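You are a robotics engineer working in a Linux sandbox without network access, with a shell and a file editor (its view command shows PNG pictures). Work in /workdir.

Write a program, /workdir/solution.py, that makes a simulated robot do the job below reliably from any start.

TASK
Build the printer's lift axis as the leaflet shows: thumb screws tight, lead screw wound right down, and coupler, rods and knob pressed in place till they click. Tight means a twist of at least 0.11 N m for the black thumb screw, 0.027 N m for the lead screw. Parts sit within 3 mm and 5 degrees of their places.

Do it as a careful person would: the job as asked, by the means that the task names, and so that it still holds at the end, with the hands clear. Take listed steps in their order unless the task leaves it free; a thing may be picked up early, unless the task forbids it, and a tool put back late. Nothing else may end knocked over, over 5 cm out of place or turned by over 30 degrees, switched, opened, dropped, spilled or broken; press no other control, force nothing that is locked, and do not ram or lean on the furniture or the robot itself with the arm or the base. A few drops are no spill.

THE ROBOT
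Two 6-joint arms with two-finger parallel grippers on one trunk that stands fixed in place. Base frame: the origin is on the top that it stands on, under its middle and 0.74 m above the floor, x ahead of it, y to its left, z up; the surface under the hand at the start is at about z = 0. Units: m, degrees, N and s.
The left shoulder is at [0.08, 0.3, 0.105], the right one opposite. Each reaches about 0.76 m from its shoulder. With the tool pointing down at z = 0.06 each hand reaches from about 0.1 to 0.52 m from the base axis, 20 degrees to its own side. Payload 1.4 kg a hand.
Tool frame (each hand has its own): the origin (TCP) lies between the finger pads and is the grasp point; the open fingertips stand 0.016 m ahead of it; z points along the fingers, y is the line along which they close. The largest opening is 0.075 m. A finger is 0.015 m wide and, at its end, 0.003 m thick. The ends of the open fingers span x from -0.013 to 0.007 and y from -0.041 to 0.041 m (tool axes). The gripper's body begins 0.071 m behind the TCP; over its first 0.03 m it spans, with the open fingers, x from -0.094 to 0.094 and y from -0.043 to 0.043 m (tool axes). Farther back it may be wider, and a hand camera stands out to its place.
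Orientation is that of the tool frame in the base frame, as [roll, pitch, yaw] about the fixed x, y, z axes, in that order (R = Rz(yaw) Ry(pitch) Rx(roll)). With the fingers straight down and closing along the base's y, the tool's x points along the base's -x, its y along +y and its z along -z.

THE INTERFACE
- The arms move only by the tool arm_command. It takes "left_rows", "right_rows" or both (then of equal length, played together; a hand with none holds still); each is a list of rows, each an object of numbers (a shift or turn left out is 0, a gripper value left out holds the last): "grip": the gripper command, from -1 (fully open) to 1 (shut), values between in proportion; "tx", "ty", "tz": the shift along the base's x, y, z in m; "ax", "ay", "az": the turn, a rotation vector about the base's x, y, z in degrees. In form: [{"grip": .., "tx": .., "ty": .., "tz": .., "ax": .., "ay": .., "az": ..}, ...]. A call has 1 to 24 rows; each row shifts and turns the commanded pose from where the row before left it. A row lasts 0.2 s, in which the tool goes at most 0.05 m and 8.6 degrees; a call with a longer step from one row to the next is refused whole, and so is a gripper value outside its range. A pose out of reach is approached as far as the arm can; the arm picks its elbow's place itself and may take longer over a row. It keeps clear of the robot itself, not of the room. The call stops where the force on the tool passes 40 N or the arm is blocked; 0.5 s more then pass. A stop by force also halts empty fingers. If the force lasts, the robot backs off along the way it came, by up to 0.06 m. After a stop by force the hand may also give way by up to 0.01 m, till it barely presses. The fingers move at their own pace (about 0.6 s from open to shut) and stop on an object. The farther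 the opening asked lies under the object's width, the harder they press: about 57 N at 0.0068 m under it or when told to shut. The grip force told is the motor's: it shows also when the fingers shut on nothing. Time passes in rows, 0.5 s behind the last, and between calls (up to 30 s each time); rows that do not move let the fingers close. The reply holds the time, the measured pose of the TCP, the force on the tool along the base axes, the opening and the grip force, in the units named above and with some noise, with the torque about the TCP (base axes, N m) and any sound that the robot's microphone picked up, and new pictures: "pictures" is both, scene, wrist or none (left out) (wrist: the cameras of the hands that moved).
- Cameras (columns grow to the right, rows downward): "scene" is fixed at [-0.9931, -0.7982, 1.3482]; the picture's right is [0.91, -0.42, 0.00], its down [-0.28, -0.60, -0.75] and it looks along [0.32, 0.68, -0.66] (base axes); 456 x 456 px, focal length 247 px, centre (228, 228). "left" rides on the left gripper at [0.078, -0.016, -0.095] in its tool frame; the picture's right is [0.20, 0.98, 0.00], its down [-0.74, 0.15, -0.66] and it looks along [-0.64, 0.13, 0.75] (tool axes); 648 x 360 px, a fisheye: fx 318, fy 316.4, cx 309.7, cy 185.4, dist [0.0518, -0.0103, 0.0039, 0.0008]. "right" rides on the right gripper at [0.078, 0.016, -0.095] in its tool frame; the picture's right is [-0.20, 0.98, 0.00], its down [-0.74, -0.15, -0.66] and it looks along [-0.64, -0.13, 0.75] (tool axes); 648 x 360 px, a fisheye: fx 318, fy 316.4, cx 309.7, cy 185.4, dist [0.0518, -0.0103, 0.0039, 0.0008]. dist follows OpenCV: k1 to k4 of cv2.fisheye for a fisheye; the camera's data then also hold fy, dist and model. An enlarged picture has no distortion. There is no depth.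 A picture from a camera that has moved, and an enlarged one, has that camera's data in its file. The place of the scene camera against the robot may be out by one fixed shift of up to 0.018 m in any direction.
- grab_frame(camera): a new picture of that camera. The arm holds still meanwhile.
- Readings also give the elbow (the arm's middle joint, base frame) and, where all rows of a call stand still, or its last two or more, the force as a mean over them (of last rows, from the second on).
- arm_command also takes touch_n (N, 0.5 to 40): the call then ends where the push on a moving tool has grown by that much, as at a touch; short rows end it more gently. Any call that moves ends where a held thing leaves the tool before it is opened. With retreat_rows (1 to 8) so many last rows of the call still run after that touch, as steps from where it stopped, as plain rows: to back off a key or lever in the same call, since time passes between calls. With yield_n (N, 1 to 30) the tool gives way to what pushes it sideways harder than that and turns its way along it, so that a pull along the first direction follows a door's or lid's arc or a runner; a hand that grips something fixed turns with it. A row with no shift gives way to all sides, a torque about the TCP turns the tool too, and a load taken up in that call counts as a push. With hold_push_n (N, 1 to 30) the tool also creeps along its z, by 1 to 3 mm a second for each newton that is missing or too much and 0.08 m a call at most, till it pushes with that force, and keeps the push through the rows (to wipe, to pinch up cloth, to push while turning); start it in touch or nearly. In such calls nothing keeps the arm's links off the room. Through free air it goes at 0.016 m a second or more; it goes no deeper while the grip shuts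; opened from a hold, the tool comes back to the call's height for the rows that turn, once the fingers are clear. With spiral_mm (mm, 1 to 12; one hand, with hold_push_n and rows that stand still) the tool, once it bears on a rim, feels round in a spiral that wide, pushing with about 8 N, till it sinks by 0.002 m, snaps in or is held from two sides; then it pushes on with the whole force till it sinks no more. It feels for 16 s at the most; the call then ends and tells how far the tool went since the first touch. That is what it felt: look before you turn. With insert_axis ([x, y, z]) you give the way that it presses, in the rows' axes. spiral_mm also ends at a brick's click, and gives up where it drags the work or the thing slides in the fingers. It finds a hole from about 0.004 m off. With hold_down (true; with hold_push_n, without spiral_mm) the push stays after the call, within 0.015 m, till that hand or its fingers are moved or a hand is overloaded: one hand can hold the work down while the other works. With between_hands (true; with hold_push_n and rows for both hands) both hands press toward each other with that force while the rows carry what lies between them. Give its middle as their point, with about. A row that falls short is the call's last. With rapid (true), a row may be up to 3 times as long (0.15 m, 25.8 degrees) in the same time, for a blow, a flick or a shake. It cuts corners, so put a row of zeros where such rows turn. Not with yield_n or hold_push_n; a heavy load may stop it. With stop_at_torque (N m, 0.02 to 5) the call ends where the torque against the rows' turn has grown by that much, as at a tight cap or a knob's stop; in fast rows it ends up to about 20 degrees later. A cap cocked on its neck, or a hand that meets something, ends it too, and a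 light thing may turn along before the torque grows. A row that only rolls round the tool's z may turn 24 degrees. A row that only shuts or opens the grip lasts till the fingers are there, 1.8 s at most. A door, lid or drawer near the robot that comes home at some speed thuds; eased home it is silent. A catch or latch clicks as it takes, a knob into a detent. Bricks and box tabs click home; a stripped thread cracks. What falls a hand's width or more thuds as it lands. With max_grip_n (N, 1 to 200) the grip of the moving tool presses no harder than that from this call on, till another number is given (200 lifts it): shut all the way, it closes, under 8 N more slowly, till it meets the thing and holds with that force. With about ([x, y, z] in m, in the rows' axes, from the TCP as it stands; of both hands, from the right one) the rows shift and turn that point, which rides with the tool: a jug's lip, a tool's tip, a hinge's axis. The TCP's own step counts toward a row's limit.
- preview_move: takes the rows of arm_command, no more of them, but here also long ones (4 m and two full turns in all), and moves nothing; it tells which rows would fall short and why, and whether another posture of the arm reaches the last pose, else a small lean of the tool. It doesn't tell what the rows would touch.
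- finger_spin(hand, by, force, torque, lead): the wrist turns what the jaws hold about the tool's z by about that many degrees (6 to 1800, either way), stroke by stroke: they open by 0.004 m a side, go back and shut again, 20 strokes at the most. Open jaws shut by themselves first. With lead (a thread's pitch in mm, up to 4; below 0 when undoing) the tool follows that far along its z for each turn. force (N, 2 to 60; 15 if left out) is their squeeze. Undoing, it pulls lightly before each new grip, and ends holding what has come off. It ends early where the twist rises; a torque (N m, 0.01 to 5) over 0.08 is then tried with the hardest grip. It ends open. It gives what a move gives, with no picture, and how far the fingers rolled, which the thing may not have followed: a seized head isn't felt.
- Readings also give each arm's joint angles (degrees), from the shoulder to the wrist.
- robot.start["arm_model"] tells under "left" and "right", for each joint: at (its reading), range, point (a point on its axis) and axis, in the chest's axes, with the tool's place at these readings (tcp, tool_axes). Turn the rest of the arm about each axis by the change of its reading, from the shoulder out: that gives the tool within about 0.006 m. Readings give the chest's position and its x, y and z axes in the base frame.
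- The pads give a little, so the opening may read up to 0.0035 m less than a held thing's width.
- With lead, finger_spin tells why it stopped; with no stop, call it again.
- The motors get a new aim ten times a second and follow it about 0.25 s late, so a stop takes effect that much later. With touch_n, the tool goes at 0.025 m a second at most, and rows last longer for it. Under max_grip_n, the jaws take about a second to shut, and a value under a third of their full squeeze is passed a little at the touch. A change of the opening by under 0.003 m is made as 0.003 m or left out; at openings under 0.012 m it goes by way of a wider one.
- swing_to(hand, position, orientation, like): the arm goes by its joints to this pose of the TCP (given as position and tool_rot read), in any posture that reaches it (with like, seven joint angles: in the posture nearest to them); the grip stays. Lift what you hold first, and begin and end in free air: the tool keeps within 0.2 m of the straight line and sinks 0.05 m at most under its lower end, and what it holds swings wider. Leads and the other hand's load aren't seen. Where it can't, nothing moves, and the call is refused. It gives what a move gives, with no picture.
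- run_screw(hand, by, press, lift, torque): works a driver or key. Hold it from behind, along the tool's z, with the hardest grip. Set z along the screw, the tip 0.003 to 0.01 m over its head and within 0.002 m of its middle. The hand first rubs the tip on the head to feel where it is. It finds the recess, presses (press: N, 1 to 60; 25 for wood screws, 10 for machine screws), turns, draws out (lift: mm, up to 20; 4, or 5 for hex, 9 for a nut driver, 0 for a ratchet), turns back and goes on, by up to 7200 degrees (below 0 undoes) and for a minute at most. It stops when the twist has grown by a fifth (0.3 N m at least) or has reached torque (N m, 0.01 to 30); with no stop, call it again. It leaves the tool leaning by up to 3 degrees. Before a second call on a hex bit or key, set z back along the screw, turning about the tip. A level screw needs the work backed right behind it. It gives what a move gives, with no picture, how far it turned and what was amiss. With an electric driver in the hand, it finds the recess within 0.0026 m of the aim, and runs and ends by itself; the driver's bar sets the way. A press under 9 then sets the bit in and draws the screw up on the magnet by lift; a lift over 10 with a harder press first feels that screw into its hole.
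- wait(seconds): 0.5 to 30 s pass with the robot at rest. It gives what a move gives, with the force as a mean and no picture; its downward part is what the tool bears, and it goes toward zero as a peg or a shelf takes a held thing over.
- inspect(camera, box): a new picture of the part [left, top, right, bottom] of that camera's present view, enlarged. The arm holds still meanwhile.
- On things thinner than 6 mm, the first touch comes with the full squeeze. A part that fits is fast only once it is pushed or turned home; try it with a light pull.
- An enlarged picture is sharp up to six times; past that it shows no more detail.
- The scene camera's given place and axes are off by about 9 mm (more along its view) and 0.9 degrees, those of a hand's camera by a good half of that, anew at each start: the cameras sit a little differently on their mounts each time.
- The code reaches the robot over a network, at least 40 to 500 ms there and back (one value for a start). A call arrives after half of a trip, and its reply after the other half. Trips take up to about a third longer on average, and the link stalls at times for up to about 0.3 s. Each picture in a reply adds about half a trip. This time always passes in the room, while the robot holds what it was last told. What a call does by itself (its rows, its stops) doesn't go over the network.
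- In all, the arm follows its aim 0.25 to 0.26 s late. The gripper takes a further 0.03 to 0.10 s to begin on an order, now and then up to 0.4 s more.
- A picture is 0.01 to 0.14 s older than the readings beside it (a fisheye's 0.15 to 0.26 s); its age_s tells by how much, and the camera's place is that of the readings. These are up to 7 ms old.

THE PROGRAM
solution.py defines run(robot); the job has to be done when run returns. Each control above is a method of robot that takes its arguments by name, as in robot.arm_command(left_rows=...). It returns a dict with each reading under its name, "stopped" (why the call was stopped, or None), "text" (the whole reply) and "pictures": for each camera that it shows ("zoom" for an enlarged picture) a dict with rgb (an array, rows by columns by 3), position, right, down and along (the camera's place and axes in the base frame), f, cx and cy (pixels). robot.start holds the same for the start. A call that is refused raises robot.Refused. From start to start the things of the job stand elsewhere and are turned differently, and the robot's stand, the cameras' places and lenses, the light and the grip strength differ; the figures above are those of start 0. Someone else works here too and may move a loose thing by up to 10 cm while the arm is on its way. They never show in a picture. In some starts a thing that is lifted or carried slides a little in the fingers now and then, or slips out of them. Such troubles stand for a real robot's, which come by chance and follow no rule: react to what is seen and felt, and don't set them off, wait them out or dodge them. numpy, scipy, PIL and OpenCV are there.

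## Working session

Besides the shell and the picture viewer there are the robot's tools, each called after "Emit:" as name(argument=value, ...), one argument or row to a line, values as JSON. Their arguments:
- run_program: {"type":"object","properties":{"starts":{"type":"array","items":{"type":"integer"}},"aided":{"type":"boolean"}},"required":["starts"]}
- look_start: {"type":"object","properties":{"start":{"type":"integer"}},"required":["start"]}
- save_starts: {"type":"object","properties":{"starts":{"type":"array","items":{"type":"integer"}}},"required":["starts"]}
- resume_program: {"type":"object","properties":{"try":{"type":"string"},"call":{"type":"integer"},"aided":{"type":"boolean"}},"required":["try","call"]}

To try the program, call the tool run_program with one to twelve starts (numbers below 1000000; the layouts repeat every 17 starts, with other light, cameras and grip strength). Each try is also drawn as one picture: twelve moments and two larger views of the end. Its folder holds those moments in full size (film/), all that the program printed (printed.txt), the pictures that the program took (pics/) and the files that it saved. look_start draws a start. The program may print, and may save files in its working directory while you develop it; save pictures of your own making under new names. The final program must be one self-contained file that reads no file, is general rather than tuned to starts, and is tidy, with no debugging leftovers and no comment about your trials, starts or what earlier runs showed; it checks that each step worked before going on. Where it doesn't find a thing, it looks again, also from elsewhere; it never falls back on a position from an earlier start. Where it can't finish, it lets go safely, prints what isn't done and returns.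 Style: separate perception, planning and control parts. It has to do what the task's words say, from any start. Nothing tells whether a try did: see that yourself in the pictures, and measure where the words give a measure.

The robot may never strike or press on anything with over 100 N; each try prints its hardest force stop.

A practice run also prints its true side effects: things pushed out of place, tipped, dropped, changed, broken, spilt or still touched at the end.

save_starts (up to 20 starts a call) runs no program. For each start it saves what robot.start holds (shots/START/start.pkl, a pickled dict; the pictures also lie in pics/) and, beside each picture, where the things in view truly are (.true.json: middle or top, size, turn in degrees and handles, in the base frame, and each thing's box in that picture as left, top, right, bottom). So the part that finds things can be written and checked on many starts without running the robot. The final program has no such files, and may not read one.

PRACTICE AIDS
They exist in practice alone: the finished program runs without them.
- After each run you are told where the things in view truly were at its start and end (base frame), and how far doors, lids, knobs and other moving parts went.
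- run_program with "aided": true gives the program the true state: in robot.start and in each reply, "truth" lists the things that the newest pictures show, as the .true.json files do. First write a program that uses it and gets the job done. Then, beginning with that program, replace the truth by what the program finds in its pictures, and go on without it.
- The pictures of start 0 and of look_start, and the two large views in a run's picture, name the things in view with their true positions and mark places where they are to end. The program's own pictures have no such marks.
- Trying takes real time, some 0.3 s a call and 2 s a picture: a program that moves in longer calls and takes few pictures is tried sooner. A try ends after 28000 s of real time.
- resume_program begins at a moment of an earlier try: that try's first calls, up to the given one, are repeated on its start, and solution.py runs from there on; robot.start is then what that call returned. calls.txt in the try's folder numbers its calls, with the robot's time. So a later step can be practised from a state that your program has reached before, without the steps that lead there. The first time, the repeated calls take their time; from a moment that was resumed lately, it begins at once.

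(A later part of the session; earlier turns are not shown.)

```bash
cd /workdir; cat dev/src/g_tgrasp.py
```

```text
class Hold:
    """A way to pinch a part: its width there, the heights and sideways places of the pinch (best first)
    how much wider the fingers open to take it and the way they leave it by, in the tool's axes; all in mm.
    An endwise pinch closes along the part's axis."""

    TILTS = np.array([0, 10, 20, 26, 32, 38, 44, 50, 55, 60, 70, 80, 90, 105, 120, 135, 150, 165])

    def __init__(self, width, heights, places=(0,), spare=13, way_out=(0, 0, -45), endwise=False):
        self.width, self.heights, self.places = width * MM, np.array(heights) * MM, np.array(places) * MM
        self.spare, self.way_out, self.endwise = spare * MM, np.array(way_out) * MM, endwise
        options = list(itertools.product(enumerate(self.heights), self.places, np.union1d(self.TILTS, -self.TILTS),
                                         np.array([0, 2, 3.5, 5]) * MM))
        across = turn(X, 90) if endwise else np.eye(4)
        self.tools = np.array([shift(place, 0, height) @ across @ turn(Y, -tilt) @ DOWN @ shift(*-PINCH - depth * Z)
                               for (_, height), place, tilt, depth in options])
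        self.costs = np.array([0.25 * rank + 40 * abs(place) + 300 * depth for (rank, _), place, _, depth in options])
        self.shallow = np.array([depth > 0 for *_, depth in options])

    def narrow(self):
        return Hold(self.width / MM, self.heights / MM, self.places / MM, 6, self.way_out / MM)

    def backed(self, poses, share=1.0):
        return poses @ shift(*share * self.way_out)

    def grasps(self, name, pose=np.eye(4)):
        """Tool poses in a part's frame that come at it from above, and their costs; a fallen part may be pinched less deep."""
        steep = ((pose @ spins_of(name, pose))[:, 2, :3] @ self.tools[:, :3, 2].T).min(0) < -np.cos(np.radians(48))
        chosen = steep & (~self.shallow | (lean_of(pose) > 45))
        return self.tools[chosen], self.costs[chosen]


SIDEWAYS = (-30, 0, -10)
HOLDS = {
    'foot': Hold(54, (21,), (36, -36, 42, -42)),
    'motor': Hold(42, (30, 32.5)),
    'strap': Hold(34, (8.6, 9.4), (0, 18, -18)),
    'screw': Hold(17, (27,)),
    'coupler': Hold(19, (15, 18)),
    'rod': Hold(10, (108, 116, 100, 125, 135), way_out=SIDEWAYS),
    'sleeve': Hold(20, (48, 54, 40, 30, 20, 12)),
    'carriage': Hold(34, (9.2, 10), (0, 22, -22)),
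    'bushing': Hold(21, (20.5,)),
    'lead screw': Hold(8, (85, 95, 105, 75, 65), way_out=SIDEWAYS),
    'top block': Hold(34, (9.5, 11), (0, 22, -22)),
    'knob': Hold(26, (9.5, 11)),
}
WEIGHTS = {'foot': 2.0, 'motor': 2.7, 'rod': 1.0, 'carriage': 0.5, 'lead screw': 0.5, 'top block': 0.5}
SPARE_TO_LEAVE, HOVER = 0.008, 0.016


def hold_of(name):
    return HOLDS[kind_of(name)]


def holds_for(name, pose):
    """The usual hold of a part, then those for one that lies close to something."""
    length = bounds(shape_of(name))[1][2] / MM
    holds = [hold_of(name), hold_of(name).narrow()]
    if 75 < lean_of(pose) < 105 and length < 62:
        holds.append(Hold(length, (length / 2,), spare=9, endwise=True))
    return holds


def spins_of(name, pose):
    """The turns about its axis under which a part at this pose looks the same and can be pinched level."""
    count, first = symmetry_of(name) or 24, 0.0
    if is_lying(pose):
        count, first = 2, 0.0 if symmetry_of(name) else heading(pose[2, :2])
    return np.array([turn(Z, first + 360 * k / count) for k in range(count)])


class Seat:
    """Where a part is to go and how it gets there; heights are in mm above that place.

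    At each entry the part meets something narrow, at its rest it stops by its own weight, and it may
    be let go by as much as its fall above that. The guides are the parts that it is fitted to."""

    def __init__(self, pose, entries=(), guides=(), rest=0, fall=0, push=0, thread=None, parent='foot'):
        self.pose, self.parent, self.guides, self.push, self.thread = pose, parent, guides, push, thread
        self.entries, self.rest, self.fall = np.array(entries) * MM, rest * MM, fall * MM
        self.top = max(self.entries, default=0.0)

    def falls(self):
        return [fall for fall in np.array([0, 5, 10, 16, 24, 34, 46]) * MM if fall <= self.fall]


class Thread:
    """A thread's pitch in mm, how it is held and squeezed (N) for winding, and the twist (N m) that it is given.

    The fingers follow the sinking screw over its last so many mm."""

    def __init__(self, pitch, hold, squeeze, twist, follow=0):
        self.pitch, self.hold, self.squeeze, self.twist, self.follow = pitch * MM, hold, squeeze, twist, follow * MM


class Move:
    """A planned way to take a part: by which hand, under which spin of the part, and where it will be left."""

    def __init__(self, cost, hand, hold, grasp, spin, seat):
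        self.cost, self.hand, self.hold, self.grasp, self.spin, self.seat = cost, hand, hold, grasp, spin, seat


def station_costs(full, bare, hold, poses, rises, push):
    """For tool poses at which a part is taken or left: how poor each is; inf where it can't be done.

    The open hand must be able to back off, the hand with the part to stand so much higher, and the
    motors to aim far enough for the push."""
    stops = [(full, hold.backed(poses, share)) for share in (0, 0.33, 1)]
    stops += [(bare, moved(poses, rise * Z)) for rise in rises]
    cost = (np.degrees(np.arccos(np.clip(-poses[:, 2, 2], -1, 1))) / 32) ** 2
    alive = np.flatnonzero(np.all([full.slack(full.belief.solve(full.hand, stop)) > 1.5 for _, stop in stops], 0))
    if push and len(alive):
        q = full.belief.solve(full.hand, poses[alive])
        ahead = yielding(full.hand, q, push)
        cost[alive] += 0.4 * np.maximum(0, 2 - full.slack(q + ahead)) + (push / strongest_push(full.hand, q)) ** 2
    for space, stop in stops:
        q, gap = space.postures(stop[alive], 1.5)
        good = gap >= 0.0008
        alive, q, gap = alive[good], q[good], gap[good]
        cost[alive] += 0.6 * np.exp(-gap / 0.003) + 0.5 * np.exp(-space.slack(q) / 4) + 0.1 * (q[:, 4] / 40) ** 2 + space.ill_luck(q)
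    result = np.full(len(poses), np.inf)
    result[alive] = cost[alive]
    return result


class Planner:
    """Chooses hands, grasps, viewpoints and spots on the table."""

    def __init__(self, link, belief):
        self.link, self.belief, self.clutter = link, belief, list(UNSEEN)

    def parts(self, without=None):
        return [block for name in self.belief.parts() if name != without for block in blocks_of(name, self.belief.pose(name))]

    def blocks(self, without=None):
        return self.clutter + self.parts(without)

    def body(self, hand, postures=()):
        q = np.vstack([self.belief.true_joints(hand), *postures])
        return body_balls(self.belief, hand, q, self.link.opening(hand))

    def space(self, hand, others_postures=(), opening=None):
        """The room as it is now, and with the other arm also at these postures."""
        held, cargo = self.belief.held_by(hand), None
        if held:
            cargo = part_balls(held)
            cargo[:, :3] = apply(self.belief.local[held], cargo[:, :3])
        return Space(self.belief, hand, self.blocks(held), opening or self.link.opening(hand), cargo,
                     self.body(OTHER[hand], others_postures))

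    def stations(self, hand, name, pose, hold, grasps, rises, spare, push=0):
        """For each grasp: the cost of taking or leaving a part at a pose, and the best spin for it."""
        spins, blocks, opening = spins_of(name, pose), self.blocks(name), hold.width + spare
        full = Space(self.belief, hand, blocks + blocks_of(name, pose), opening)
        poses = (pose @ spins @ grasps[:, None]).reshape(-1, 4, 4)
        cost = station_costs(full, Space(self.belief, hand, blocks, opening), hold, poses, rises, push).reshape(-1, len(spins))
        return cost.min(1), spins[cost.argmin(1)]

    def lift_for(self, name):
        """How far a part is raised to be free of what it stands in."""
        if self.belief.parent[name] == 'foot':
            return SEATS[name].top + HOVER - self.misfit(name)[0][2]
        return 0.032 if name in RACKED else 0.02

    def misfit(self, name):
        """How far a part on the foot lies from its seat, and by what angle it is turned from it."""
        T = inverse(SEATS[name].pose) @ self.belief.local[name]
        turned = wrap(yaw_of(T), 360 / symmetry_of(name)) if symmetry_of(name) else 0.0
        return apply(T, middle_of(name)) - middle_of(name), float(np.hypot(lean_of(T), turned))

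    def taking(self, hand, name, pose, hold, grasps):
        return self.stations(hand, name, pose, hold, grasps, [self.lift_for(name)], hold.spare)

    def leaving(self, hand, name, seat, hold, grasps):
        """For each grasp: the cost of bringing a part to its seat, its spin there and the height it is let go at."""
        cost, spins = np.full(len(grasps), np.inf), np.tile(np.eye(4), (len(grasps), 1, 1))
        heights = np.zeros(len(grasps))
        for fall in seat.falls():
            open_ = np.flatnonzero(cost > 90 * fall + 1)
            if len(open_):
                height = (0.0 if seat.push else seat.rest) + fall
                rises = np.linspace(0, seat.top + HOVER - height, 2 + int(seat.top / 0.04))[1:]
                pose = moved(self.belief.pose(seat.parent) @ seat.pose, height * Z)
                new, spin = self.stations(hand, name, pose, hold, grasps[open_], rises, SPARE_TO_LEAVE, seat.push / 2)
                better = new + 90 * fall < cost[open_]
                chosen = open_[better]
                cost[chosen], spins[chosen], heights[chosen] = new[better] + 90 * fall, spin[better], height
        return cost, spins, heights

    def direct(self, name, pose, seat, hold):
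        """The best way to bring a part from a pose to a seat in one hand, or None."""
        grasps, costs = hold.grasps(name, pose)
        moves = []
        for hand in HANDS:
            take, spins = self.taking(hand, name, pose, hold, grasps)
            possible = np.flatnonzero(np.isfinite(take))
            if len(possible):
                total = (costs + take)[possible] + self.leaving(hand, name, seat, hold, grasps[possible])[0]
                best = possible[total.argmin()]
                moves.append(Move(total.min(), hand, hold, grasps[best], spins[best], seat))
        return min((move for move in moves if move.cost < np.inf), key=lambda move: move.cost, default=None)

    def pressing(self, name, seat):
        """The best way to pinch a part that rests on its seat, so as to push it home; or None."""
        hold, moves = hold_of(name), []
        grasps, costs = hold.grasps(name)
        for hand in HANDS:
            cost, spins = self.stations(hand, name, self.belief.pose(name), hold, grasps, [], SPARE_TO_LEAVE, 2 * seat.push)
            best = (cost + costs).argmin()
            moves.append(Move(cost[best] + costs[best], hand, hold, grasps[best], spins[best], seat))
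        return min((move for move in moves if move.cost < np.inf), key=lambda move: move.cost, default=None)

    def free_spots(self, name):
        """A few spots on the table with room for a part, near it and in good reach."""
        grid = np.array(list(itertools.product(np.arange(0.1, 0.46, 0.015), np.arange(-0.48, 0.48, 0.015), [0.008])))
        room = np.min([block.distance(grid) for block in self.blocks(name) + TRUNK], 0)
        spare = room - reach_of(name)
        wishes = [self.belief.pose(name)[:2, 3], (0.28, 0.0), (0.38, 0.0), (0.32, 0.2), (0.32, -0.2), (0.2, 0.1), (0.2, -0.1)]
        cost = cdist(wishes, grid[:, :2]) + 4 * np.maximum(0, 0.035 - spare) + (spare < 0.008)
        return grid[np.unique(cost.argmin(1)), :2]

    def rests(self, name):
        """Steady poses for a part on free spots of the table."""
        rests = [rest for rest in resting_poses(name)
                 if lean_of(rest) < 120 and abs(rest[2, 1]) < 0.5 and heart_of(name)[2] * rest[2, 2] < 2 * hold_of(name).width]
        if name in ('carriage', 'top block') and lean_of(self.belief.pose(name)) > 70:
            rests.append(laid_down(name, turn(Y, 90)))
        return [on_table(*spot, yaw) @ rest for spot, rest in itertools.product(self.free_spots(name), rests)
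                for yaw in yaws_of(name, rest, 45 if is_lying(rest) else 30)]

    def relay(self, name, seat, hold):
        """The best move to a spot on the table from which a part can be brought on to its seat, or None."""
        pose, moves = self.belief.pose(name), []
        for via in self.rests(name):
            first = self.direct(name, pose, Seat(via, parent='base'), hold)
            if first:
                onward = self.direct(name, via, seat, hold_of(name))
                first.cost = 0.5 * first.cost + 2 + (onward.cost if onward else 20 + lean_of(via) / 20)
                moves.append(first)
        return min(moves, key=lambda move: move.cost, default=None)

    def refuge(self, hand, name, hold):
        """The best place to set a held part down: on the table or in its hole of the stand."""
        seats = [Seat(pose, parent='base', fall=16) for pose in self.rests(name)]
        if name in RACKED and 'stand' in self.belief.local:
            seats.append(Seat(RACKED[name], [(top_of('stand')[2] - RACKED[name][2, 3]) / MM], fall=5, parent='stand'))
        costs = [self.leaving(hand, name, seat, hold, inverse(self.belief.local[name])[None])[0][0] for seat in seats]
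        return seats[int(np.argmin(costs))]

    def strain(self, foot):
        """The cost of the hardest part to fit with the foot at a pose; round parts can be fitted from any side."""
        before, worst = self.belief.snapshot(), 0.0
        self.belief.local['foot'] = foot
        for name, seat in SEATS.items():
            if symmetry_of(name) and worst < np.inf:
                grasps, costs = hold_of(name).grasps(name)
                worst = max(worst, min((costs + self.leaving(hand, name, seat, hold_of(name), grasps)[0]).min() for hand in HANDS))
            self.belief.put(name, 'foot', seat.pose, spread(1, 1))
        self.belief.go_back(before)
        return worst

    def foot_site(self):
        """A pose a little way off at which the foot serves better than where it stands, or None."""
        foot, balls = self.belief.pose('foot'), part_balls('foot')
        best = (min(self.strain(foot), 99) - 1.5, None)
        ways = [(0, 0)] + [0.03 * np.array([np.cos(a), np.sin(a)]) for a in np.radians(np.arange(0, 360, 60))]
        for way, angle in itertools.product(ways, (0, 22, -22)) if best[0] > 4 else ():
            site = moved(foot, np.r_[way, 0.0]) @ turn(Z, angle)
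            if gaps(apply(site, balls[:, :3] * [1, 1, 0]) + 0.01 * Z, 0.0, self.blocks('foot') + TRUNK).min() > 0.0095:
                best = min(best, (self.strain(site) + 10 * norm(way) + abs(angle) / 100, site), key=lambda option: option[0])
        return best[1]

    def transfer(self, name, seat):
        """The next move that brings a part toward its seat."""
        pose = self.belief.pose(name)
        for hold in holds_for(name, pose):
            grasps = hold.grasps(name, pose)[0]
            if len(grasps) and any(np.isfinite(self.taking(hand, name, pose, hold, grasps)[0]).any() for hand in HANDS):
                moves = [None if hold.endwise else self.direct(name, pose, seat, hold)]
                if moves[0] is None or moves[0].cost > 9:
                    moves.append(self.relay(name, seat, hold))
                if any(moves):
                    return min(filter(None, moves), key=lambda move: move.cost)
        return None

    def lookouts(self, hand, target, distances, elevations, others_postures=(), berth=0.022, tried=(), along=None):
        """Postures from which a hand's camera sees a point, best along some line, and how poor each is."""
        space, mount = self.space(hand, others_postures), self.belief.local[camera_of(hand)]
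        for rolls, asides in (((-22, 0, 22), (0,)), ((-50, 0, 50), (-32, 32))):
            poses = viewing_poses(mount, target, distances, elevations, rolls, asides)
            q, gap = space.postures(poses, 3)
            if (gap > berth).sum() > 8:
                break
        q, eye = q[gap > berth], (poses[gap > berth] @ mount)[:, :3, 3]
        distance = np.linalg.norm(eye - target, axis=1)
        sight = target + unit(eye - target)[:, None] * np.array([12, 18, 25, 33, 42, 52, 64, 78, 94, 112, 135])[:, None] * MM
        hidden = (gaps(sight, 0.002, space.blocks) < 0).any(1)
        shaded = (cdist(sight[:, 3:].reshape(-1, 3), space.other[0]) < space.other[1] + 0.012).any(1).reshape(-1, 8).any(1)
        cost = 2.0 * hidden + 3.0 * shaded + 6 * distance + space.ill_luck(q)
        cost += np.linalg.norm((q - self.belief.true_joints(hand)) * JOINT_SWEEP, axis=1)
        if along is not None:
            aligned = np.abs(unit(eye - target) @ along)
            q, eye, cost = q[aligned > 0.33], eye[aligned > 0.33], (cost + 5 * (1 - aligned))[aligned > 0.33]
        for place in tried:
            cost += 3 * np.exp(-(np.linalg.norm(unit(eye - target) - unit(place - target), axis=1) / 0.5) ** 2)
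        return q, cost

    def strokes(self, name, seat):
        """The hand, grasp and tool headings that wind a screw farthest in one stroke, and the heading to come by; or None."""
        hold, best = seat.thread.hold, (0.0, None)
        axis = frame(origin=(self.belief.pose(seat.parent) @ seat.pose)[:3, 3])
        grasps, costs = hold.grasps(name)
        angles = np.arange(0, -360, -10.0)
        poses = axis @ np.array([turn(Z, angle) for angle in angles]) @ grasps[:, None]
        raised = moved(poses, seat.thread.follow * Z)
        for hand in HANDS:
            space = Space(self.belief, hand, self.blocks(name), hold.width + hold.spare)
            q, gap = space.postures(poses, 4)
            free = (gap > 0.0012) & (space.postures(raised, 4)[1] > 0.0012)
            doors = np.all([space.postures(hold.backed(raised, share), 2)[1] > 0.0012 for share in (0.33, 0.67, 1)], 0)
            onward = free & np.roll(free, -1, 1) & (np.abs(np.roll(q, -1, 1) - q).max(2) < 25)
            for grasp, cost, row, door, postures in zip(grasps, costs, onward, doors, q):
                lengths = [np.r_[np.roll(row, -first), False].argmin() for first in range(len(row))]
                first = int(np.argmax(lengths))
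                steps = np.arange(lengths[first] + 1)
                ways_in = steps[np.roll(door, -first)[steps]]
                cost += 5 * space.ill_luck(np.roll(postures, -first, 0)[steps]).max()
                merit = lengths[first] / (1 + 0.1 * cost + (180 - lean_of(grasp)) / 100)
                if lengths[first] > 2 and len(ways_in) and merit > best[0]:
                    headings = angles[first] - 10 * steps
                    best = (merit, (hand, grasp, headings, headings[ways_in[len(ways_in) // 3]]))
        return best[1]
```

```bash
cd /workdir; cat dev/src/h_control.py; W=220 dev/lg 036_start3 'fit the sleeve 1' | head -90
```

```text
# ======================================================================================
# Control
# ======================================================================================

class Setback(Exception):
    """Something did not go as planned; the step may be tried again."""


class Link:
    """Talks to the robot and keeps its newest readings."""

    def __init__(self, robot, belief):
        self.robot, self.belief = robot, belief
        self.readings, self.clicks = {}, 0
        self.take(robot.start)

    def take(self, reply):
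        self.readings.update(reply)
        self.clicks += any(line.startswith('heard') and ('snap' in line or 'click' in line) for line in reply['text'].splitlines())
        for hand in HANDS:
            if hand + '_position' in reply:
                q = solve_joints(hand, self.read_pose(hand))
                coarse = joints_of(hand, reply[hand + '_joint angles'])
                self.belief.note_joints(hand, q if np.abs(q - coarse).max() < 0.5 else coarse)
        return reply

    def call(self, control, **arguments):
        try:
            reply = getattr(self.robot, control)(**arguments)
        except self.robot.Refused as refusal:
            raise Setback(f'{control} was refused: {refusal}') from refusal
        TRACE('call', control=control, arguments=arguments, reply=reply)
        return self.take(reply)

    def picture(self, hand, box=None):
        if box is None:
            return self.call('grab_frame', camera=hand)['pictures'][hand]
        return self.call('inspect', camera=hand, box=box)['pictures']['zoom']

    def read_pose(self, hand):
        axes = Rotation.from_euler('xyz', self.readings[hand + '_tool_rot'], degrees=True).as_matrix()
        return frame(axes, self.readings[hand + '_position'])

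    def opening(self, hand):
        return self.readings[hand + '_gripper_width']

    def force(self, hand):
        return np.array(self.readings[hand + '_wrist_force'])

    def clock(self):
        return self.readings['clock']


def row_between(A, B):
    shift_, turn_ = B[:3, 3] - A[:3, 3], np.degrees(to_twist(frame(B[:3, :3] @ A[:3, :3].T))[3:])
    return dict(zip(('tx', 'ty', 'tz', 'ax', 'ay', 'az'), map(float, np.r_[shift_, turn_])))


def grip_for(opening):
    return float(np.clip(1 - opening / 0.0378, -1, 1)) if opening < FULL_OPENING - 0.001 else -1.0


class Arm:
    """Moves one hand to true poses.

    The joints are springs with friction, so each is aimed ahead by its slack and by what the load
    and the wanted push bend it."""

    USUAL_SLACK = np.array([0.2, 0.3, 0.45, 0.38, 0.36, 0.4])
    USUAL_TRAIL = np.array([0.0, 0.17, -0.3, 0.12, -0.1, 0.0])

    def __init__(self, link, belief, hand):
        self.link, self.belief, self.hand = link, belief, hand
        self.aim = belief.reading[hand].copy()
        self.trail, self.slack = self.USUAL_TRAIL.copy(), self.USUAL_SLACK.copy()
        self.weight = self.push = 0.0

    def joints(self):
        return self.belief.true_joints(self.hand)

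    def pose(self):
        return self.belief.pose(self.hand)

    def opening(self):
        return self.link.opening(self.hand)

    def carry(self, weight):
        self.weight = self.belief.load[self.hand] = weight

    def send(self, aims, grip=None, rest=0, **options):
        """Plays one row for each aim of the joints; gives the last reply."""
        poses = tool_at(self.hand, np.vstack([self.aim, aims]))
        rows = [row_between(A, B) for A, B in zip(poses, poses[1:])] + [{} for _ in range(rest)]
        if grip is not None:
            rows[0]['grip'] = grip
        for first in range(0, len(rows), 24):
            reply = self.link.call('arm_command', **{self.hand + '_rows': rows[first:first + 24]}, **options)
            if 'out of reach' in reply['text']:
                self.find_aim()
                return {**reply, 'stopped': 'a pose was out of reach'}
            if reply['stopped']:
                self.lose_aim()
                return reply
        self.aim = aims[-1].copy()
        return reply

    def lose_aim(self):
        self.aim, self.push = self.belief.reading[self.hand].copy(), 0.0
        self.belief.load[self.hand] = self.weight

    def find_aim(self):
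        """Sets the motors' aim to where the arm stands."""
        self.lose_aim()
        self.link.call('swing_to', hand=self.hand, position=self.link.readings[self.hand + '_position'],
                       orientation=self.link.readings[self.hand + '_tool_rot'], like=self.link.readings[self.hand + '_joint angles'])

    def follow(self, path, pace=1.0, grip=None, rest=1, push=None, twist=0.0, **options):
        """Goes through true postures from where the arm stands.

        A push (N, downward) is given where the hand touches something, a twist (N m) turns it about the vertical."""
        path = np.vstack([self.joints(), path])
        start = self.belief.reading[self.hand]
        fine = np.linspace(0, len(path) - 1, max(40, 4 * len(path)))
        path = np.c_[tuple(np.interp(fine, np.arange(len(path)), joint) for joint in path.T)]
        ahead = path[np.minimum(np.arange(len(path)) + 10, len(path) - 1)]
        behind = path[np.maximum(np.arange(len(path)) - (30 if len(fine) == 40 else 10), 0)]
        way = np.where(np.abs(ahead - behind) > 0.025, np.sign(ahead - behind), 0.0)
        pushes = np.interp(np.arange(len(path)), [0, 39], [self.push, push or 0.0])
        self.push = push or 0.0
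        self.belief.load[self.hand] = self.weight - self.push
        readings = self.belief.readings_for(self.hand, path, np.where(way == 0, self.belief.play[self.hand], way))
        bend = yielding(self.hand, path, self.weight - pushes)
        bend -= twist * joint_twists(chain(self.hand, path[-1]))[5] / STIFFNESS
        aims = np.clip(readings + self.trail + way * self.slack - bend, LOWEST - [0, 0, 20, 0, 0, 0], HIGHEST)
        reply = self.send(self.paced(aims, pace), grip, rest, **options)
        if push is None:
            if reply['stopped']:
                raise Setback(f'the {self.hand} arm stopped: {reply["stopped"]}')
            self.learn_friction(way[-1], self.belief.reading[self.hand] - start, readings[-1] - start)
        return reply

    def paced(self, aims, pace):
        """Picks the aims that make rows of even length, with a gentle start and end."""
        aims = np.vstack([np.linspace(self.aim, aims[0], 12), aims[1:]])
        poses = tool_at(self.hand, aims)
        steps = np.linalg.norm(np.diff(poses[:, :3, 3], axis=0), axis=1) / 0.042
        turns = np.linalg.norm(np.diff(poses[:, :3, :3], axis=0), axis=(1, 2)) / np.sqrt(2) / np.radians(7.4)
        rows = np.r_[0, np.cumsum(np.maximum(steps, turns) / pace + 1e-9)]
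        count = int(np.ceil(rows[-1]))
        lengths = np.r_[0.6, np.ones(count - 1), 0.4] if rows[-1] > 0.6 else np.ones(1)
        marks = np.cumsum(lengths) / lengths.sum() * rows[-1]
        return np.c_[tuple(np.interp(marks, rows, joint) for joint in aims.T)]

    def learn_friction(self, way, went, asked):
        short = np.clip(asked - went, -0.7, 0.7)
        stuck = np.abs(went) < 0.05
        short = np.where(stuck, way * np.minimum(np.abs(asked), 0.15), short)
        self.trail = np.clip(self.trail + 0.3 * short, self.USUAL_TRAIL - 1.2, self.USUAL_TRAIL + 1.2)
        self.slack = np.clip(self.slack + 0.05 * way * short, 0.3 * self.USUAL_SLACK, 2 * self.USUAL_SLACK)

    def line(self, goal, point=(0, 0, 0)):
        """Postures that carry a point of the tool straight to where it lies at the goal pose."""
        at = shift(*point)
        A, B = self.pose() @ at, goal @ at
        twist = to_twist(inverse(A) @ B)
        count = 1 + int(max(norm(twist[:3]) / 0.006, np.degrees(norm(twist[3:])) / 3))
        return self.postures([between(A, B, share) @ inverse(at) for share in np.arange(1, count + 1) / count])

    def postures(self, poses):
        path = self.belief.solve(self.hand, np.array(poses))
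        beyond = np.maximum(LOWEST - path, path - HIGHEST) + self.belief.errors[self.hand][0] * np.sign(-path)
        if not (beyond < 3).all() or np.abs(np.diff(np.vstack([self.joints(), path]), axis=0)).max() > 40:
            raise Setback('a pose is out of reach')
        return path

    def glide(self, goal, point=(0, 0, 0), pace=0.5, **options):
        return self.follow(self.line(goal, point), pace, **options)

    def miss(self, goal, point):
        return apply(self.pose(), point) - apply(goal, point)

    def settle(self, goal, point=(0, 0, 0), within=0.0005, tries=10):
        """Corrects the pose till a point of the tool is over its place; gives the sideways miss."""
        for attempt in range(tries):
            miss = self.miss(goal, point)
            TRACE('settle', miss=(miss * 1e3).round(1), dq=(self.joints() - self.belief.solve(self.hand, goal)).round(2))
            if norm(miss * [1, 1, 0.4]) < within * (1 + 0.1 * attempt) and norm(to_twist(inverse(goal) @ self.pose())[3:]) < 0.015:
                break
            self.glide(goal, point, rest=0)
        TRACE('settled', q=self.belief.reading[self.hand], F=self.link.force(self.hand))
        return norm(self.miss(goal, point)[:2])

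    def grip(self, opening, force=None):
        limit = {} if force is None else {'max_grip_n': force}
        return self.link.call('arm_command', **{self.hand + '_rows': [{'grip': grip_for(opening)}]}, **limit)
[691 1147] STEP fit the sleeve 1 cpu 50 rss 703 foot [0.284, -0.061] -80 | rod 1 [-1, 0, 0]/0 | rod 2 [0, 0, 0]/0
[691 1147] move name=sleeve 1 hand=left cost=3.0431 tilt=32.0 pinch=[0.    0.    0.054] relay=False
[703 1164] gripped name=sleeve 1 w=0.0189 miss=[ 0.   0.2 -1.4]
[718 1184] SETTLE [[-1.9, 1.1, 1.1], [-0.7, 0.3, -1.9], [-0.3, 0.4, -1.3], [-0.2, -0.4, 1.5], [0.1, -0.1, 1.5]] dq [ 0.04  0.12 -0.49  0.33  0.06 -0.04] q [-54.   8.  71.  69.   2.  -6.] F [ 0.4 -1.2  1.3]
[719 1186] enter name=sleeve 1 attempt=0 miss=0.1187 past=5.7085 F=[ 1.4 -0.7  1.2]
[721 1191] lowered name=sleeve 1 height=13.2971 floor=5.0 F=[-1.4  1.2  7.1]
[722 1195] MISHAP Setback the sleeve 1 sticks above its place ['fit', 'put', 'lower']
[743 1216] SETTLE [[1.3, -0.8, 4.0], [0.6, -0.8, 1.7], [-1.4, 1.0, -1.0], [1.2, -0.9, 0.2], [-0.4, 1.0, -0.0], [-0.4, -0.3, 1.8], [1.1, -0.0, 0.0], [0.2, -0.6, 1.6], [1.2, -1.0, -0.8], [-0.1, -1.3, 2.3]] dq [-0.01 -0.02 
[744 1218] enter name=sleeve 1 attempt=0 miss=0.9651 past=5.6491 F=[ 1.1 -0.8  0.8]
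[746 1223] lowered name=sleeve 1 height=13.5911 floor=5.0 F=[0.  2.2 8.6]
[747 1227] MISHAP Setback the sleeve 1 sticks above its place ['fit', 'put', 'lower']
[764 1246] enter name=sleeve 1 attempt=0 miss=0.5021 past=6.4143 F=[ 0.8 -2.1  1.3]
[766 1251] lowered name=sleeve 1 height=13.5258 floor=5.0 F=[-1.6  0.1  7.1]
[767 1255] MISHAP Setback the sleeve 1 sticks above its place ['fit', 'put', 'lower']
[777 1269] lowered name=sleeve 1 height=0.4731 floor=0.0 F=[-0.4  0.2  3.3]
[779 1272] move name=sleeve 1 hand=right cost=3.0464 tilt=32.0 pinch=[0.    0.    0.054] relay=False
[789 1286] gripped name=sleeve 1 w=0.0186 miss=[-0.5  0.4  0. ]
[802 1303] enter name=sleeve 1 attempt=0 miss=0.5527 past=4.6516 F=[0.6 0.9 1.3]
[804 1309] lowered name=sleeve 1 height=11.5147 floor=0.0 F=[-2.1 -2.7 10.8]
[805 1313] MISHAP Setback the sleeve 1 sticks above its place ['fit', 'put', 'lower']
[818 1331] enter name=sleeve 1 attempt=0 miss=0.4178 past=4.1792 F=[-0.2  2.5  0.9]
[820 1336] lowered name=sleeve 1 height=12.7717 floor=5.0 F=[-2.7  0.1  7.9]
[821 1340] MISHAP Setback the sleeve 1 sticks above its place ['fit', 'put', 'lower']
[834 1357] enter name=sleeve 1 attempt=0 miss=0.5073 past=5.0685 F=[1.3 1.7 1. ]
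[836 1362] lowered name=sleeve 1 height=13.1867 floor=5.0 F=[-0.3 -0.5  8. ]
[837 1366] MISHAP Setback the sleeve 1 sticks above its place ['fit', 'put', 'lower']
[852 1388] lowered name=sleeve 1 height=0.4905 floor=0.0 F=[0.5 0.6 2.8]
[854 1391] move name=sleeve 1 hand=right cost=3.1881 tilt=20.0 pinch=[0.   0.   0.02] relay=False
[862 1402] gripped name=sleeve 1 w=0.0186 miss=[-0.  -0.  -0.4]
[871 1423] fit#188 right rod 1 sup 0.29 n 59 surprise 1.0 BAD [-0.2  0.1  0.   0.  -0.1  0. ]
[879 1431] enter name=sleeve 1 attempt=0 miss=0.2898 past=6.2143 F=[0.  0.8 0.2]
[881 1436] lowered name=sleeve 1 height=-0.4673 floor=0.0 F=[-0.4  0.3  3.9]
[885 1439] check name=sleeve 1 seen=True off=[-0.4109 -0.4476  0.1243] angle=0.2381
[885 1439] STEP fit the sleeve 2 cpu 60 rss 703 foot [0.284, -0.061] -80 | rod 2 [0, 0, 0]/0 | sleeve 1 [0, 0, 0]/0
[885 1439] move name=sleeve 2 hand=right cost=2.9969 tilt=32.0 pinch=[0.    0.    0.054] relay=False
[893 1451] gripped name=sleeve 2 w=0.0186 miss=[0.4 1.7 0.5]
[909 1471] enter name=sleeve 2 attempt=0 miss=0.4211 past=3.3443 F=[0.8 0.3 1.1]
[911 1476] lowered name=sleeve 2 height=10.2918 floor=0.0 F=[-4.  -3.7 10.6]
[912 1480] MISHAP Setback the sleeve 2 sticks above its place ['fit', 'put', 'lower']
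[926 1495] enter name=sleeve 2 attempt=0 miss=0.2742 past=5.664 F=[-0.1  0.8  1.1]
[928 1500] lowered name=sleeve 2 height=10.5049 floor=0.0 F=[-2.  -3.7 11.6]
[929 1504] MISHAP Setback the sleeve 2 sticks above its place ['fit', 'put', 'lower']
[945 1521] enter name=sleeve 2 attempt=0 miss=0.2129 past=6.5168 F=[1.1 0.5 1.1]
[947 1526] lowered name=sleeve 2 height=10.1755 floor=0.0 F=[-4.8 -0.9 12.8]
[948 1530] MISHAP Setback the sleeve 2 sticks above its place ['fit', 'put', 'lower']
[963 1552] SETTLE [[0.5, 0.0, 2.6], [-1.4, 1.2, 1.2], [0.5, -0.4, -2.3], [-0.9, 0.2, 2.1], [-0.1, 1.4, -0.1], [0.3, -1.2, -3.2], [-0.7, -0.6, 1.0], [0.4, 0.1, -1.3]] dq [-0.01 -0.07  0.45 -0.48  0.01 -0.1 ] q [64. 43. 61
[965 1555] lowered name=sleeve 2 height=0.2115 floor=0.0 F=[1.  1.6 0.9]
[967 1558] move name=sleeve 2 hand=left cost=3.7101 tilt=32.0 pinch=[0.    0.    0.048] relay=False
[977 1574] gripped name=sleeve 2 w=0.0189 miss=[-0.1 -0.  -1.2]
[997 1596] enter name=sleeve 2 attempt=0 miss=0.233 past=4.4957 F=[ 1.2 -1.8  2.2]
[999 1601] lowered name=sleeve 2 height=18.4019 floor=10.0 F=[-0.2  0.8  2.2]
[1000 1604] MISHAP Setback the sleeve 2 sticks above its place ['fit', 'put', 'lower']
[1015 1618] enter name=sleeve 2 attempt=0 miss=0.4619 past=7.0771 F=[ 1.3 -1.4  1.6]
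[1017 1623] lowered name=sleeve 2 height=18.6487 floor=10.0 F=[ 0.4 -1.   5.7]
[1018 1627] MISHAP Setback the sleeve 2 sticks above its place ['fit', 'put', 'lower']
[1030 1638] enter name=sleeve 2 attempt=0 miss=0.1642 past=5.7105 F=[ 0.  -1.  -0.6]
[1032 1643] lowered name=sleeve 2 height=18.7301 floor=10.0 F=[-0.5  1.4  4.8]
[1033 1647] MISHAP Setback the sleeve 2 sticks above its place ['fit', 'put', 'lower']
[1051 1670] lowered name=sleeve 2 height=-0.1519 floor=0.0 F=[ 0.6 -0.2  0.8]
[1053 1672] move name=sleeve 2 hand=right cost=2.9914 tilt=20.0 pinch=[0.   0.   0.02] relay=False
[1066 1692] gripped name=sleeve 2 w=0.0189 miss=[-0.1  0.2  0.2]
[1075 1710] fit#232 right rod 2 sup 0.28 n 65 surprise 0.6 BAD [ 0.1  0.1 -0.1 -0.1  0.   0. ]
[1083 1717] enter name=sleeve 2 attempt=0 miss=0.4401 past=4.7621 F=[1.4 0.5 1.3]
[1085 1722] lowered name=sleeve 2 height=-0.2197 floor=0.0 F=[ 0.5 -0.9  2.5]
[1088 1725] check name=sleeve 2 seen=True off=[-0.1574 -0.0734  1.3958] angle=0.0471
[1088 1725] STEP fit the carriage cpu 71 rss 703 foot [0.283, -0.061] -80 | sleeve 1 [0, 0, 0]/0 | sleeve 2 [0, 0, 0]/0
[1088 1725] move name=carriage hand=right cost=2.6989 tilt=20.0 pinch=[0.   0.   0.01] relay=False
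[1097 1737] gripped name=carriage w=0.0332 miss=[-0.5 -0.1  0.3]
[1112 1753] enter name=carriage attempt=0 miss=0.3412 past=6.1251 F=[ 1.2  1.6 -0.1]
[1114 1757] lowered name=carriage height=5.8474 floor=5.0 F=[1.1 1.6 0.4]
[1118 1760] check name=carriage seen=True off=[ 0.652 -0.635  0.426] angle=0.9934
[1118 1760] STEP fit the bushing 1 cpu 73 rss 703 foot [0.283, -0.061] -80 | sleeve 2 [1, 0, 0]/0 | carriage [0, 1, 0]/0
[1118 1760] move name=bushing 1 hand=right cost=1.9766 tilt=20.0 pinch=[0.     0.     0.0205] relay=False
[1129 1772] gripped name=bushing 1 w=0.0197 miss=[-0.1  0.6 -0.1]
[1142 1785] enter name=bushing 1 attempt=0 miss=0.4181 past=5.6031 F=[1.3 0.5 0.7]
[1146 1791] enter name=bushing 1 attempt=0 miss=0.4874 past=4.9395 F=[-0.7 -0.3  0.2]
[1148 1794] lowered name=bushing 1 height=8.6633 floor=5.0 F=[0.  0.9 0. ]
[1152 1796] check name=bushing 1 seen=True off=[-0.4633 -0.2035  0.3891] angle=1.092
[1152 1796] STEP fit the bushing 2 cpu 75 rss 703 foot [0.283, -0.061] -80 | carriage [0, 0, 0]/0 | bushing 1 [0, 0, 0]/0
[1152 1796] move name=bushing 2 hand=right cost=1.9765 tilt=20.0 pinch=[0.     0.     0.0205] relay=False
[1166 1812] gripped name=bushing 2 w=0.0194 miss=[-0.4 -0.1 -0.5]
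[1179 1826] enter name=bushing 2 attempt=0 miss=0.2915 past=5.1404 F=[ 0.9  0.9 -0.5]
[1182 1831] enter name=bushing 2 attempt=0 miss=0.1901 past=5.6257 F=[1.2 0.7 0.5]
[1184 1834] lowered name=bushing 2 height=5.9476 floor=5.0 F=[0.5 0.7 0.6]
[1188 1836] check name=bushing 2 seen=True off=[-0.0791 -0.0431 -0.0076] angle=1.0221
[1188 1836] STEP fit the lead screw cpu 76 rss 703 foot [0.283, -0.061] -80 | bushing 1 [0, 0, 0]/0 | bushing 2 [1, -1, 0]/0
[1188 1836] move name=lead screw hand=right cost=1.4296 tilt=20.0 pinch=[0.    0.    0.085] relay=False
[1200 1850] gripped name=lead screw w=0.0065 miss=[ 0.6  0.1 -0.7]
[1214 1865] enter name=lead screw attempt=0 miss=0.3174 past=5.6368 F=[1.8 0.8 1.4]
[1216 1868] lowered name=lead screw height=31.9979 floor=32.0 F=[2.1 1.  1.5]
```

```bash
cd /workdir; cat dev/src/c_robot.py; cat dev/why.py
```

```text
# ======================================================================================
# Model of the robot
# ======================================================================================

HANDS = ('left', 'right')
SIDE = {'left': 1, 'right': -1}
OTHER = {'left': 'right', 'right': 'left'}
LINKS = np.array([[0.06, 0, 0.064], [0.02, 0, 0.041], [0, 0, 0.264], [-0.06, 0, 0.245],
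                  [0, 0, 0.074], [0, 0, 0.035], [0.044, 0, 0.1314]])
JOINT_AXES = (2, 1, 1, 1, 0, 2)
LOWEST = np.array([-148.0, -88, 25, -88, -88, -118])
HIGHEST = np.array([173.0, 118, 175, 88, 88, 118])
DOWN = frame(np.diag([-1.0, 1.0, -1.0]))
FULL_OPENING = 0.0748
PINCH = np.array([-1.0, 0.0, 9.0]) * MM
STIFFNESS = np.radians([80.0, 80, 80, 10, 10, 10])


def camera_of(hand):
    return hand + ' camera'


def shoulder(hand):
    return np.array([LINKS[0, 0], 0.3 * SIDE[hand], 0.0])


def joints_of(hand, reported):
    """The six joint angles of the model from the seven of a reading."""
    q = np.array(reported, float)[[0, 1, 3, 4, 5, 6]] - [0, 0, 0, 0, 90, 0]
    return q * [-SIDE[hand], 1, 1, 1, -SIDE[hand], -SIDE[hand]]


def chain(hand, q):
    """Frames of the six joints and of the tool; q may hold many postures."""
    q = np.radians(q)
    frames = np.zeros(q.shape[:-1] + (7, 4, 4))
    frames[..., range(4), range(4)] = 1
    frames[..., :3, 3] = LINKS
    frames[..., 0, 1, 3] = shoulder(hand)[1]
    for j, axis in enumerate(JOINT_AXES):
        a, b = (axis + 1) % 3, (axis + 2) % 3
        frames[..., j, a, a] = frames[..., j, b, b] = np.cos(q[..., j])
        frames[..., j, b, a] = np.sin(q[..., j])
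        frames[..., j, a, b] = -frames[..., j, b, a]
    for j in range(1, 7):
        frames[..., j, :, :] = frames[..., j - 1, :, :] @ frames[..., j, :, :]
    return frames


def tool_at(hand, q):
    return chain(hand, q)[..., 6, :, :]


def joint_twists(frames):
    """How each joint (columns) moves the tool, as twists in the base frame."""
    axes = np.array([frames[j, :3, axis] for j, axis in enumerate(JOINT_AXES)])
    return np.c_[np.cross(frames[:6, :3, 3], axes), axes].T


def solve_joints(hand, T):
    """Joint angles for tool poses; NaN where the arm is too short."""
    R = T[..., :3, :3]
    wrist = T[..., :3, 3] - R @ (LINKS[5] + LINKS[6]) - shoulder(hand)
    base = np.arctan2(wrist[..., 1], wrist[..., 0])
    cos, sin = np.cos(base)[..., None], np.sin(base)[..., None]
    ahead, aside = cos * R[..., 0, :] + sin * R[..., 1, :], cos * R[..., 1, :] - sin * R[..., 0, :]
    pitch = np.arctan2(ahead[..., 2], R[..., 2, 2]) % (2 * np.pi)
    u = np.hypot(wrist[..., 0], wrist[..., 1]) - LINKS[1, 0] - LINKS[4, 2] * np.sin(pitch)
    v = wrist[..., 2] - LINKS[0, 2] - LINKS[1, 2] - LINKS[4, 2] * np.cos(pitch)
    upper, fore = LINKS[2, 2], norm(LINKS[3])
    bend = (u * u + v * v - upper ** 2 - fore ** 2) / (2 * upper * fore)
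    bend = np.arccos(np.where(np.abs(bend) < 1, bend, np.nan))
    lift = np.arctan2(u, v) - np.arctan2(fore * np.sin(bend), upper + fore * np.cos(bend))
    elbow = bend + np.arctan2(-LINKS[3, 0], LINKS[3, 2])
    return np.degrees(np.stack([base, lift, elbow, pitch - lift - elbow,
                                -np.arcsin(np.clip(aside[..., 2], -1, 1)),
                                np.arctan2(aside[..., 0], aside[..., 1])], -1))


def wrist_reach(q):
    """How far the wrist is ahead of the shoulder's upright axis; near that axis the arm can't be steered."""
    upper, fore, hand = np.radians(np.cumsum(q[..., 1:4], -1)).T
    return (LINKS[1, 0] + LINKS[2, 2] * np.sin(upper) + LINKS[3, 2] * np.sin(fore) + LINKS[3, 0] * np.cos(fore)
            + LINKS[4, 2] * np.sin(hand))


def weight_torques(frames, weights):
    """What weights (last joint that carries it, place, N) put on each joint, in N m."""
    torques = np.zeros(frames.shape[:-3] + (6,))
    for j, axis in enumerate(JOINT_AXES):
        lever = sum(np.asarray(weight)[..., None] * (place - frames[..., j, :3, 3])
                    for joint, place, weight in weights if joint >= j)
        direction = frames[..., j, :3, axis]
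        torques[..., j] = direction[..., 1] * lever[..., 0] - direction[..., 0] * lever[..., 1]
    return torques


def load_torques(frames, load):
    return weight_torques(frames, [(5, frames[..., 6, :3, :] @ np.r_[PINCH, 1], load)])


def gravity_torques(frames, load):
    at = frames[..., :3, 3]
    links = [(j, (at[..., j, :] + at[..., j + 1, :]) / 2, weight) for j, weight in ((1, 12.8), (2, 9.8), (3, 4.6))]
    return weight_torques(frames, links + [(4, at[..., 5, :], 3.6), (5, frames[..., 6, :3, :] @ [-0.04, 0, -0.09, 1], 6.9)]
                          ) + load_torques(frames, load)


def yielding(hand, q, load):
    """How far the soft joints give way to a downward force between the fingers, in degrees."""
    return load_torques(chain(hand, q), load) / STIFFNESS


def strongest_push(hand, q):
    """The downward push, in N, beyond which the motors' aim lies so far ahead that the arm counts as blocked."""
    give = tool_at(hand, q + yielding(hand, q, 1.0)) - tool_at(hand, q)
    return 0.085 / np.linalg.norm(give[..., :3, 3], axis=-1)


# A finger's cross-sections in mm: z, far edge in x, and outer face from the pad's plane.
FINGER_SECTIONS = np.array([[16.6, -7.0, 2.9], [-9.3, -31.0, 7.5], [-47.7, -66.0, 23.6], [-62.0, -92.0, 23.6]])
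FINGER_FACE = 5.0


def finger_corners(opening, side, sections):
    return MM * np.array([[x, side * (y + opening / 2 / MM), z] for z, far, outer in sections
                          for x in (far, FINGER_FACE) for y in (0.0, outer)])


def finger_bodies(opening):
    return [Hull(finger_corners(opening, side, FINGER_SECTIONS[i:i + 2]), 'finger')
            for side in (-1, 1) for i in range(len(FINGER_SECTIONS) - 1)]


def finger_balls(opening):
    """Balls (x, y, z, radius) that fill the fingers, in the tool frame."""
    balls = []
    for z, count in ((14.6, 3), (9, 3), (2, 4), (-6, 4), (-15, 4), (-26, 4), (-39, 4), (-56, 5)):
        far, outer = (np.interp(-z, -FINGER_SECTIONS[:, 0], FINGER_SECTIONS[:, k]) for k in (1, 2))
        radius = max(2.0, outer / 2)
        for x in np.linspace(far + 0.8 * radius, FINGER_FACE - 0.8 * radius, count):
            balls += [(x, side * (opening / 2 / MM + outer / 2), z, radius) for side in (-1, 1)]
    return np.array(balls) * MM


def hand_balls(hand):
    """Balls that fill the gripper's body and its camera, in the tool frame."""
    aside = -16 * SIDE[hand]
    rails = [(x, y, -84, 14) for x in (-82, -58, -32, -6) for y in (-34, -12, 12, 34)]
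    racks = [(x, y, -66, 6) for x in (2, -10) for y in (-22, -11, 0, 11, 22)]
    body = [(-44, 0, z, 36) for z in (-112, -145, -180)]
    camera = [(x, aside, -108, 9) for x in (10, 30, 50)] + [(85, aside, -103, 22)]
    return np.array(racks + rails + body + camera) * MM


# Balls that fill the arm: the joint whose frame they ride in, and (x, y, z, radius) in mm.
ARM_BALLS = [(0, [(0, 0, -30, 42), (20, -15, 41, 40), (20, 15, 41, 40)]),
             (1, [(0, 0, z, 38) for z in (50, 100, 150, 205)] + [(0, 0, 264, 42)]),
             (2, [(-60, 0, z, 40) for z in (30, 100, 170, 245)]),
             (3, [(-55, 0, 30, 36), (-62, 0, 74, 40)])]
BELOW_ELBOW = 7


def arm_balls(frames, on_tool):
    """Balls of the whole arm at these frames, for one posture or many; on_tool come first."""
    groups = [(6, on_tool)] + [(joint, np.array(balls) * MM) for joint, balls in ARM_BALLS]
    centres = [balls[:, :3] @ np.swapaxes(frames[..., joint, :3, :3], -1, -2) + frames[..., joint, None, :3, 3]
               for joint, balls in groups]
    return np.concatenate(centres, -2), np.concatenate([balls[:, 3] for _, balls in groups])
from exp import *
def why(sp,q):
    """the limiting term of Space.clearance for one posture"""
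    centres,radii=arm_balls(sp.belief.links(sp.hand,q[None]),sp.on_tool);c=centres[0];count=len(sp.on_tool);nf=len(sp.fingers)
    nm=lambda i:'finger%d'%i if i<nf else 'hand%d'%(i-nf) if i<count else 'arm%d'%(i-count)
    moving=np.r_[:count,count+BELOW_ELBOW:len(radii)];o=[((c[moving,2]-radii[moving]).min(),'table')]
    for k,B in enumerate(sp.blocks):
        d=B.distance(c[moving])-radii[moving];o.append((d.min(),'%s-%s'%(nm(moving[d.argmin()]),'clutter' if isinstance(B,Clutter) else 'trunk%d'%TRUNK.index(B) if B in TRUNK else 'B%s'%(B.pose[:3,3]*1e3).round().astype(int).tolist())))
    o.append((wrist_reach(q)-0.055,'wrist'));co=np.r_[:nf:5,nf:count];own=count+np.arange(BELOW_ELBOW)
    a=cdist(c[co],c[own])-radii[co,None]-radii[own];i,j=np.unravel_index(a.argmin(),a.shape);o.append((a.min(),'self %s-%s'%(nm(co[i]),nm(own[j]))))
    return [(round(g*1e3,1),n) for g,n in sorted(o)[:2]]
```

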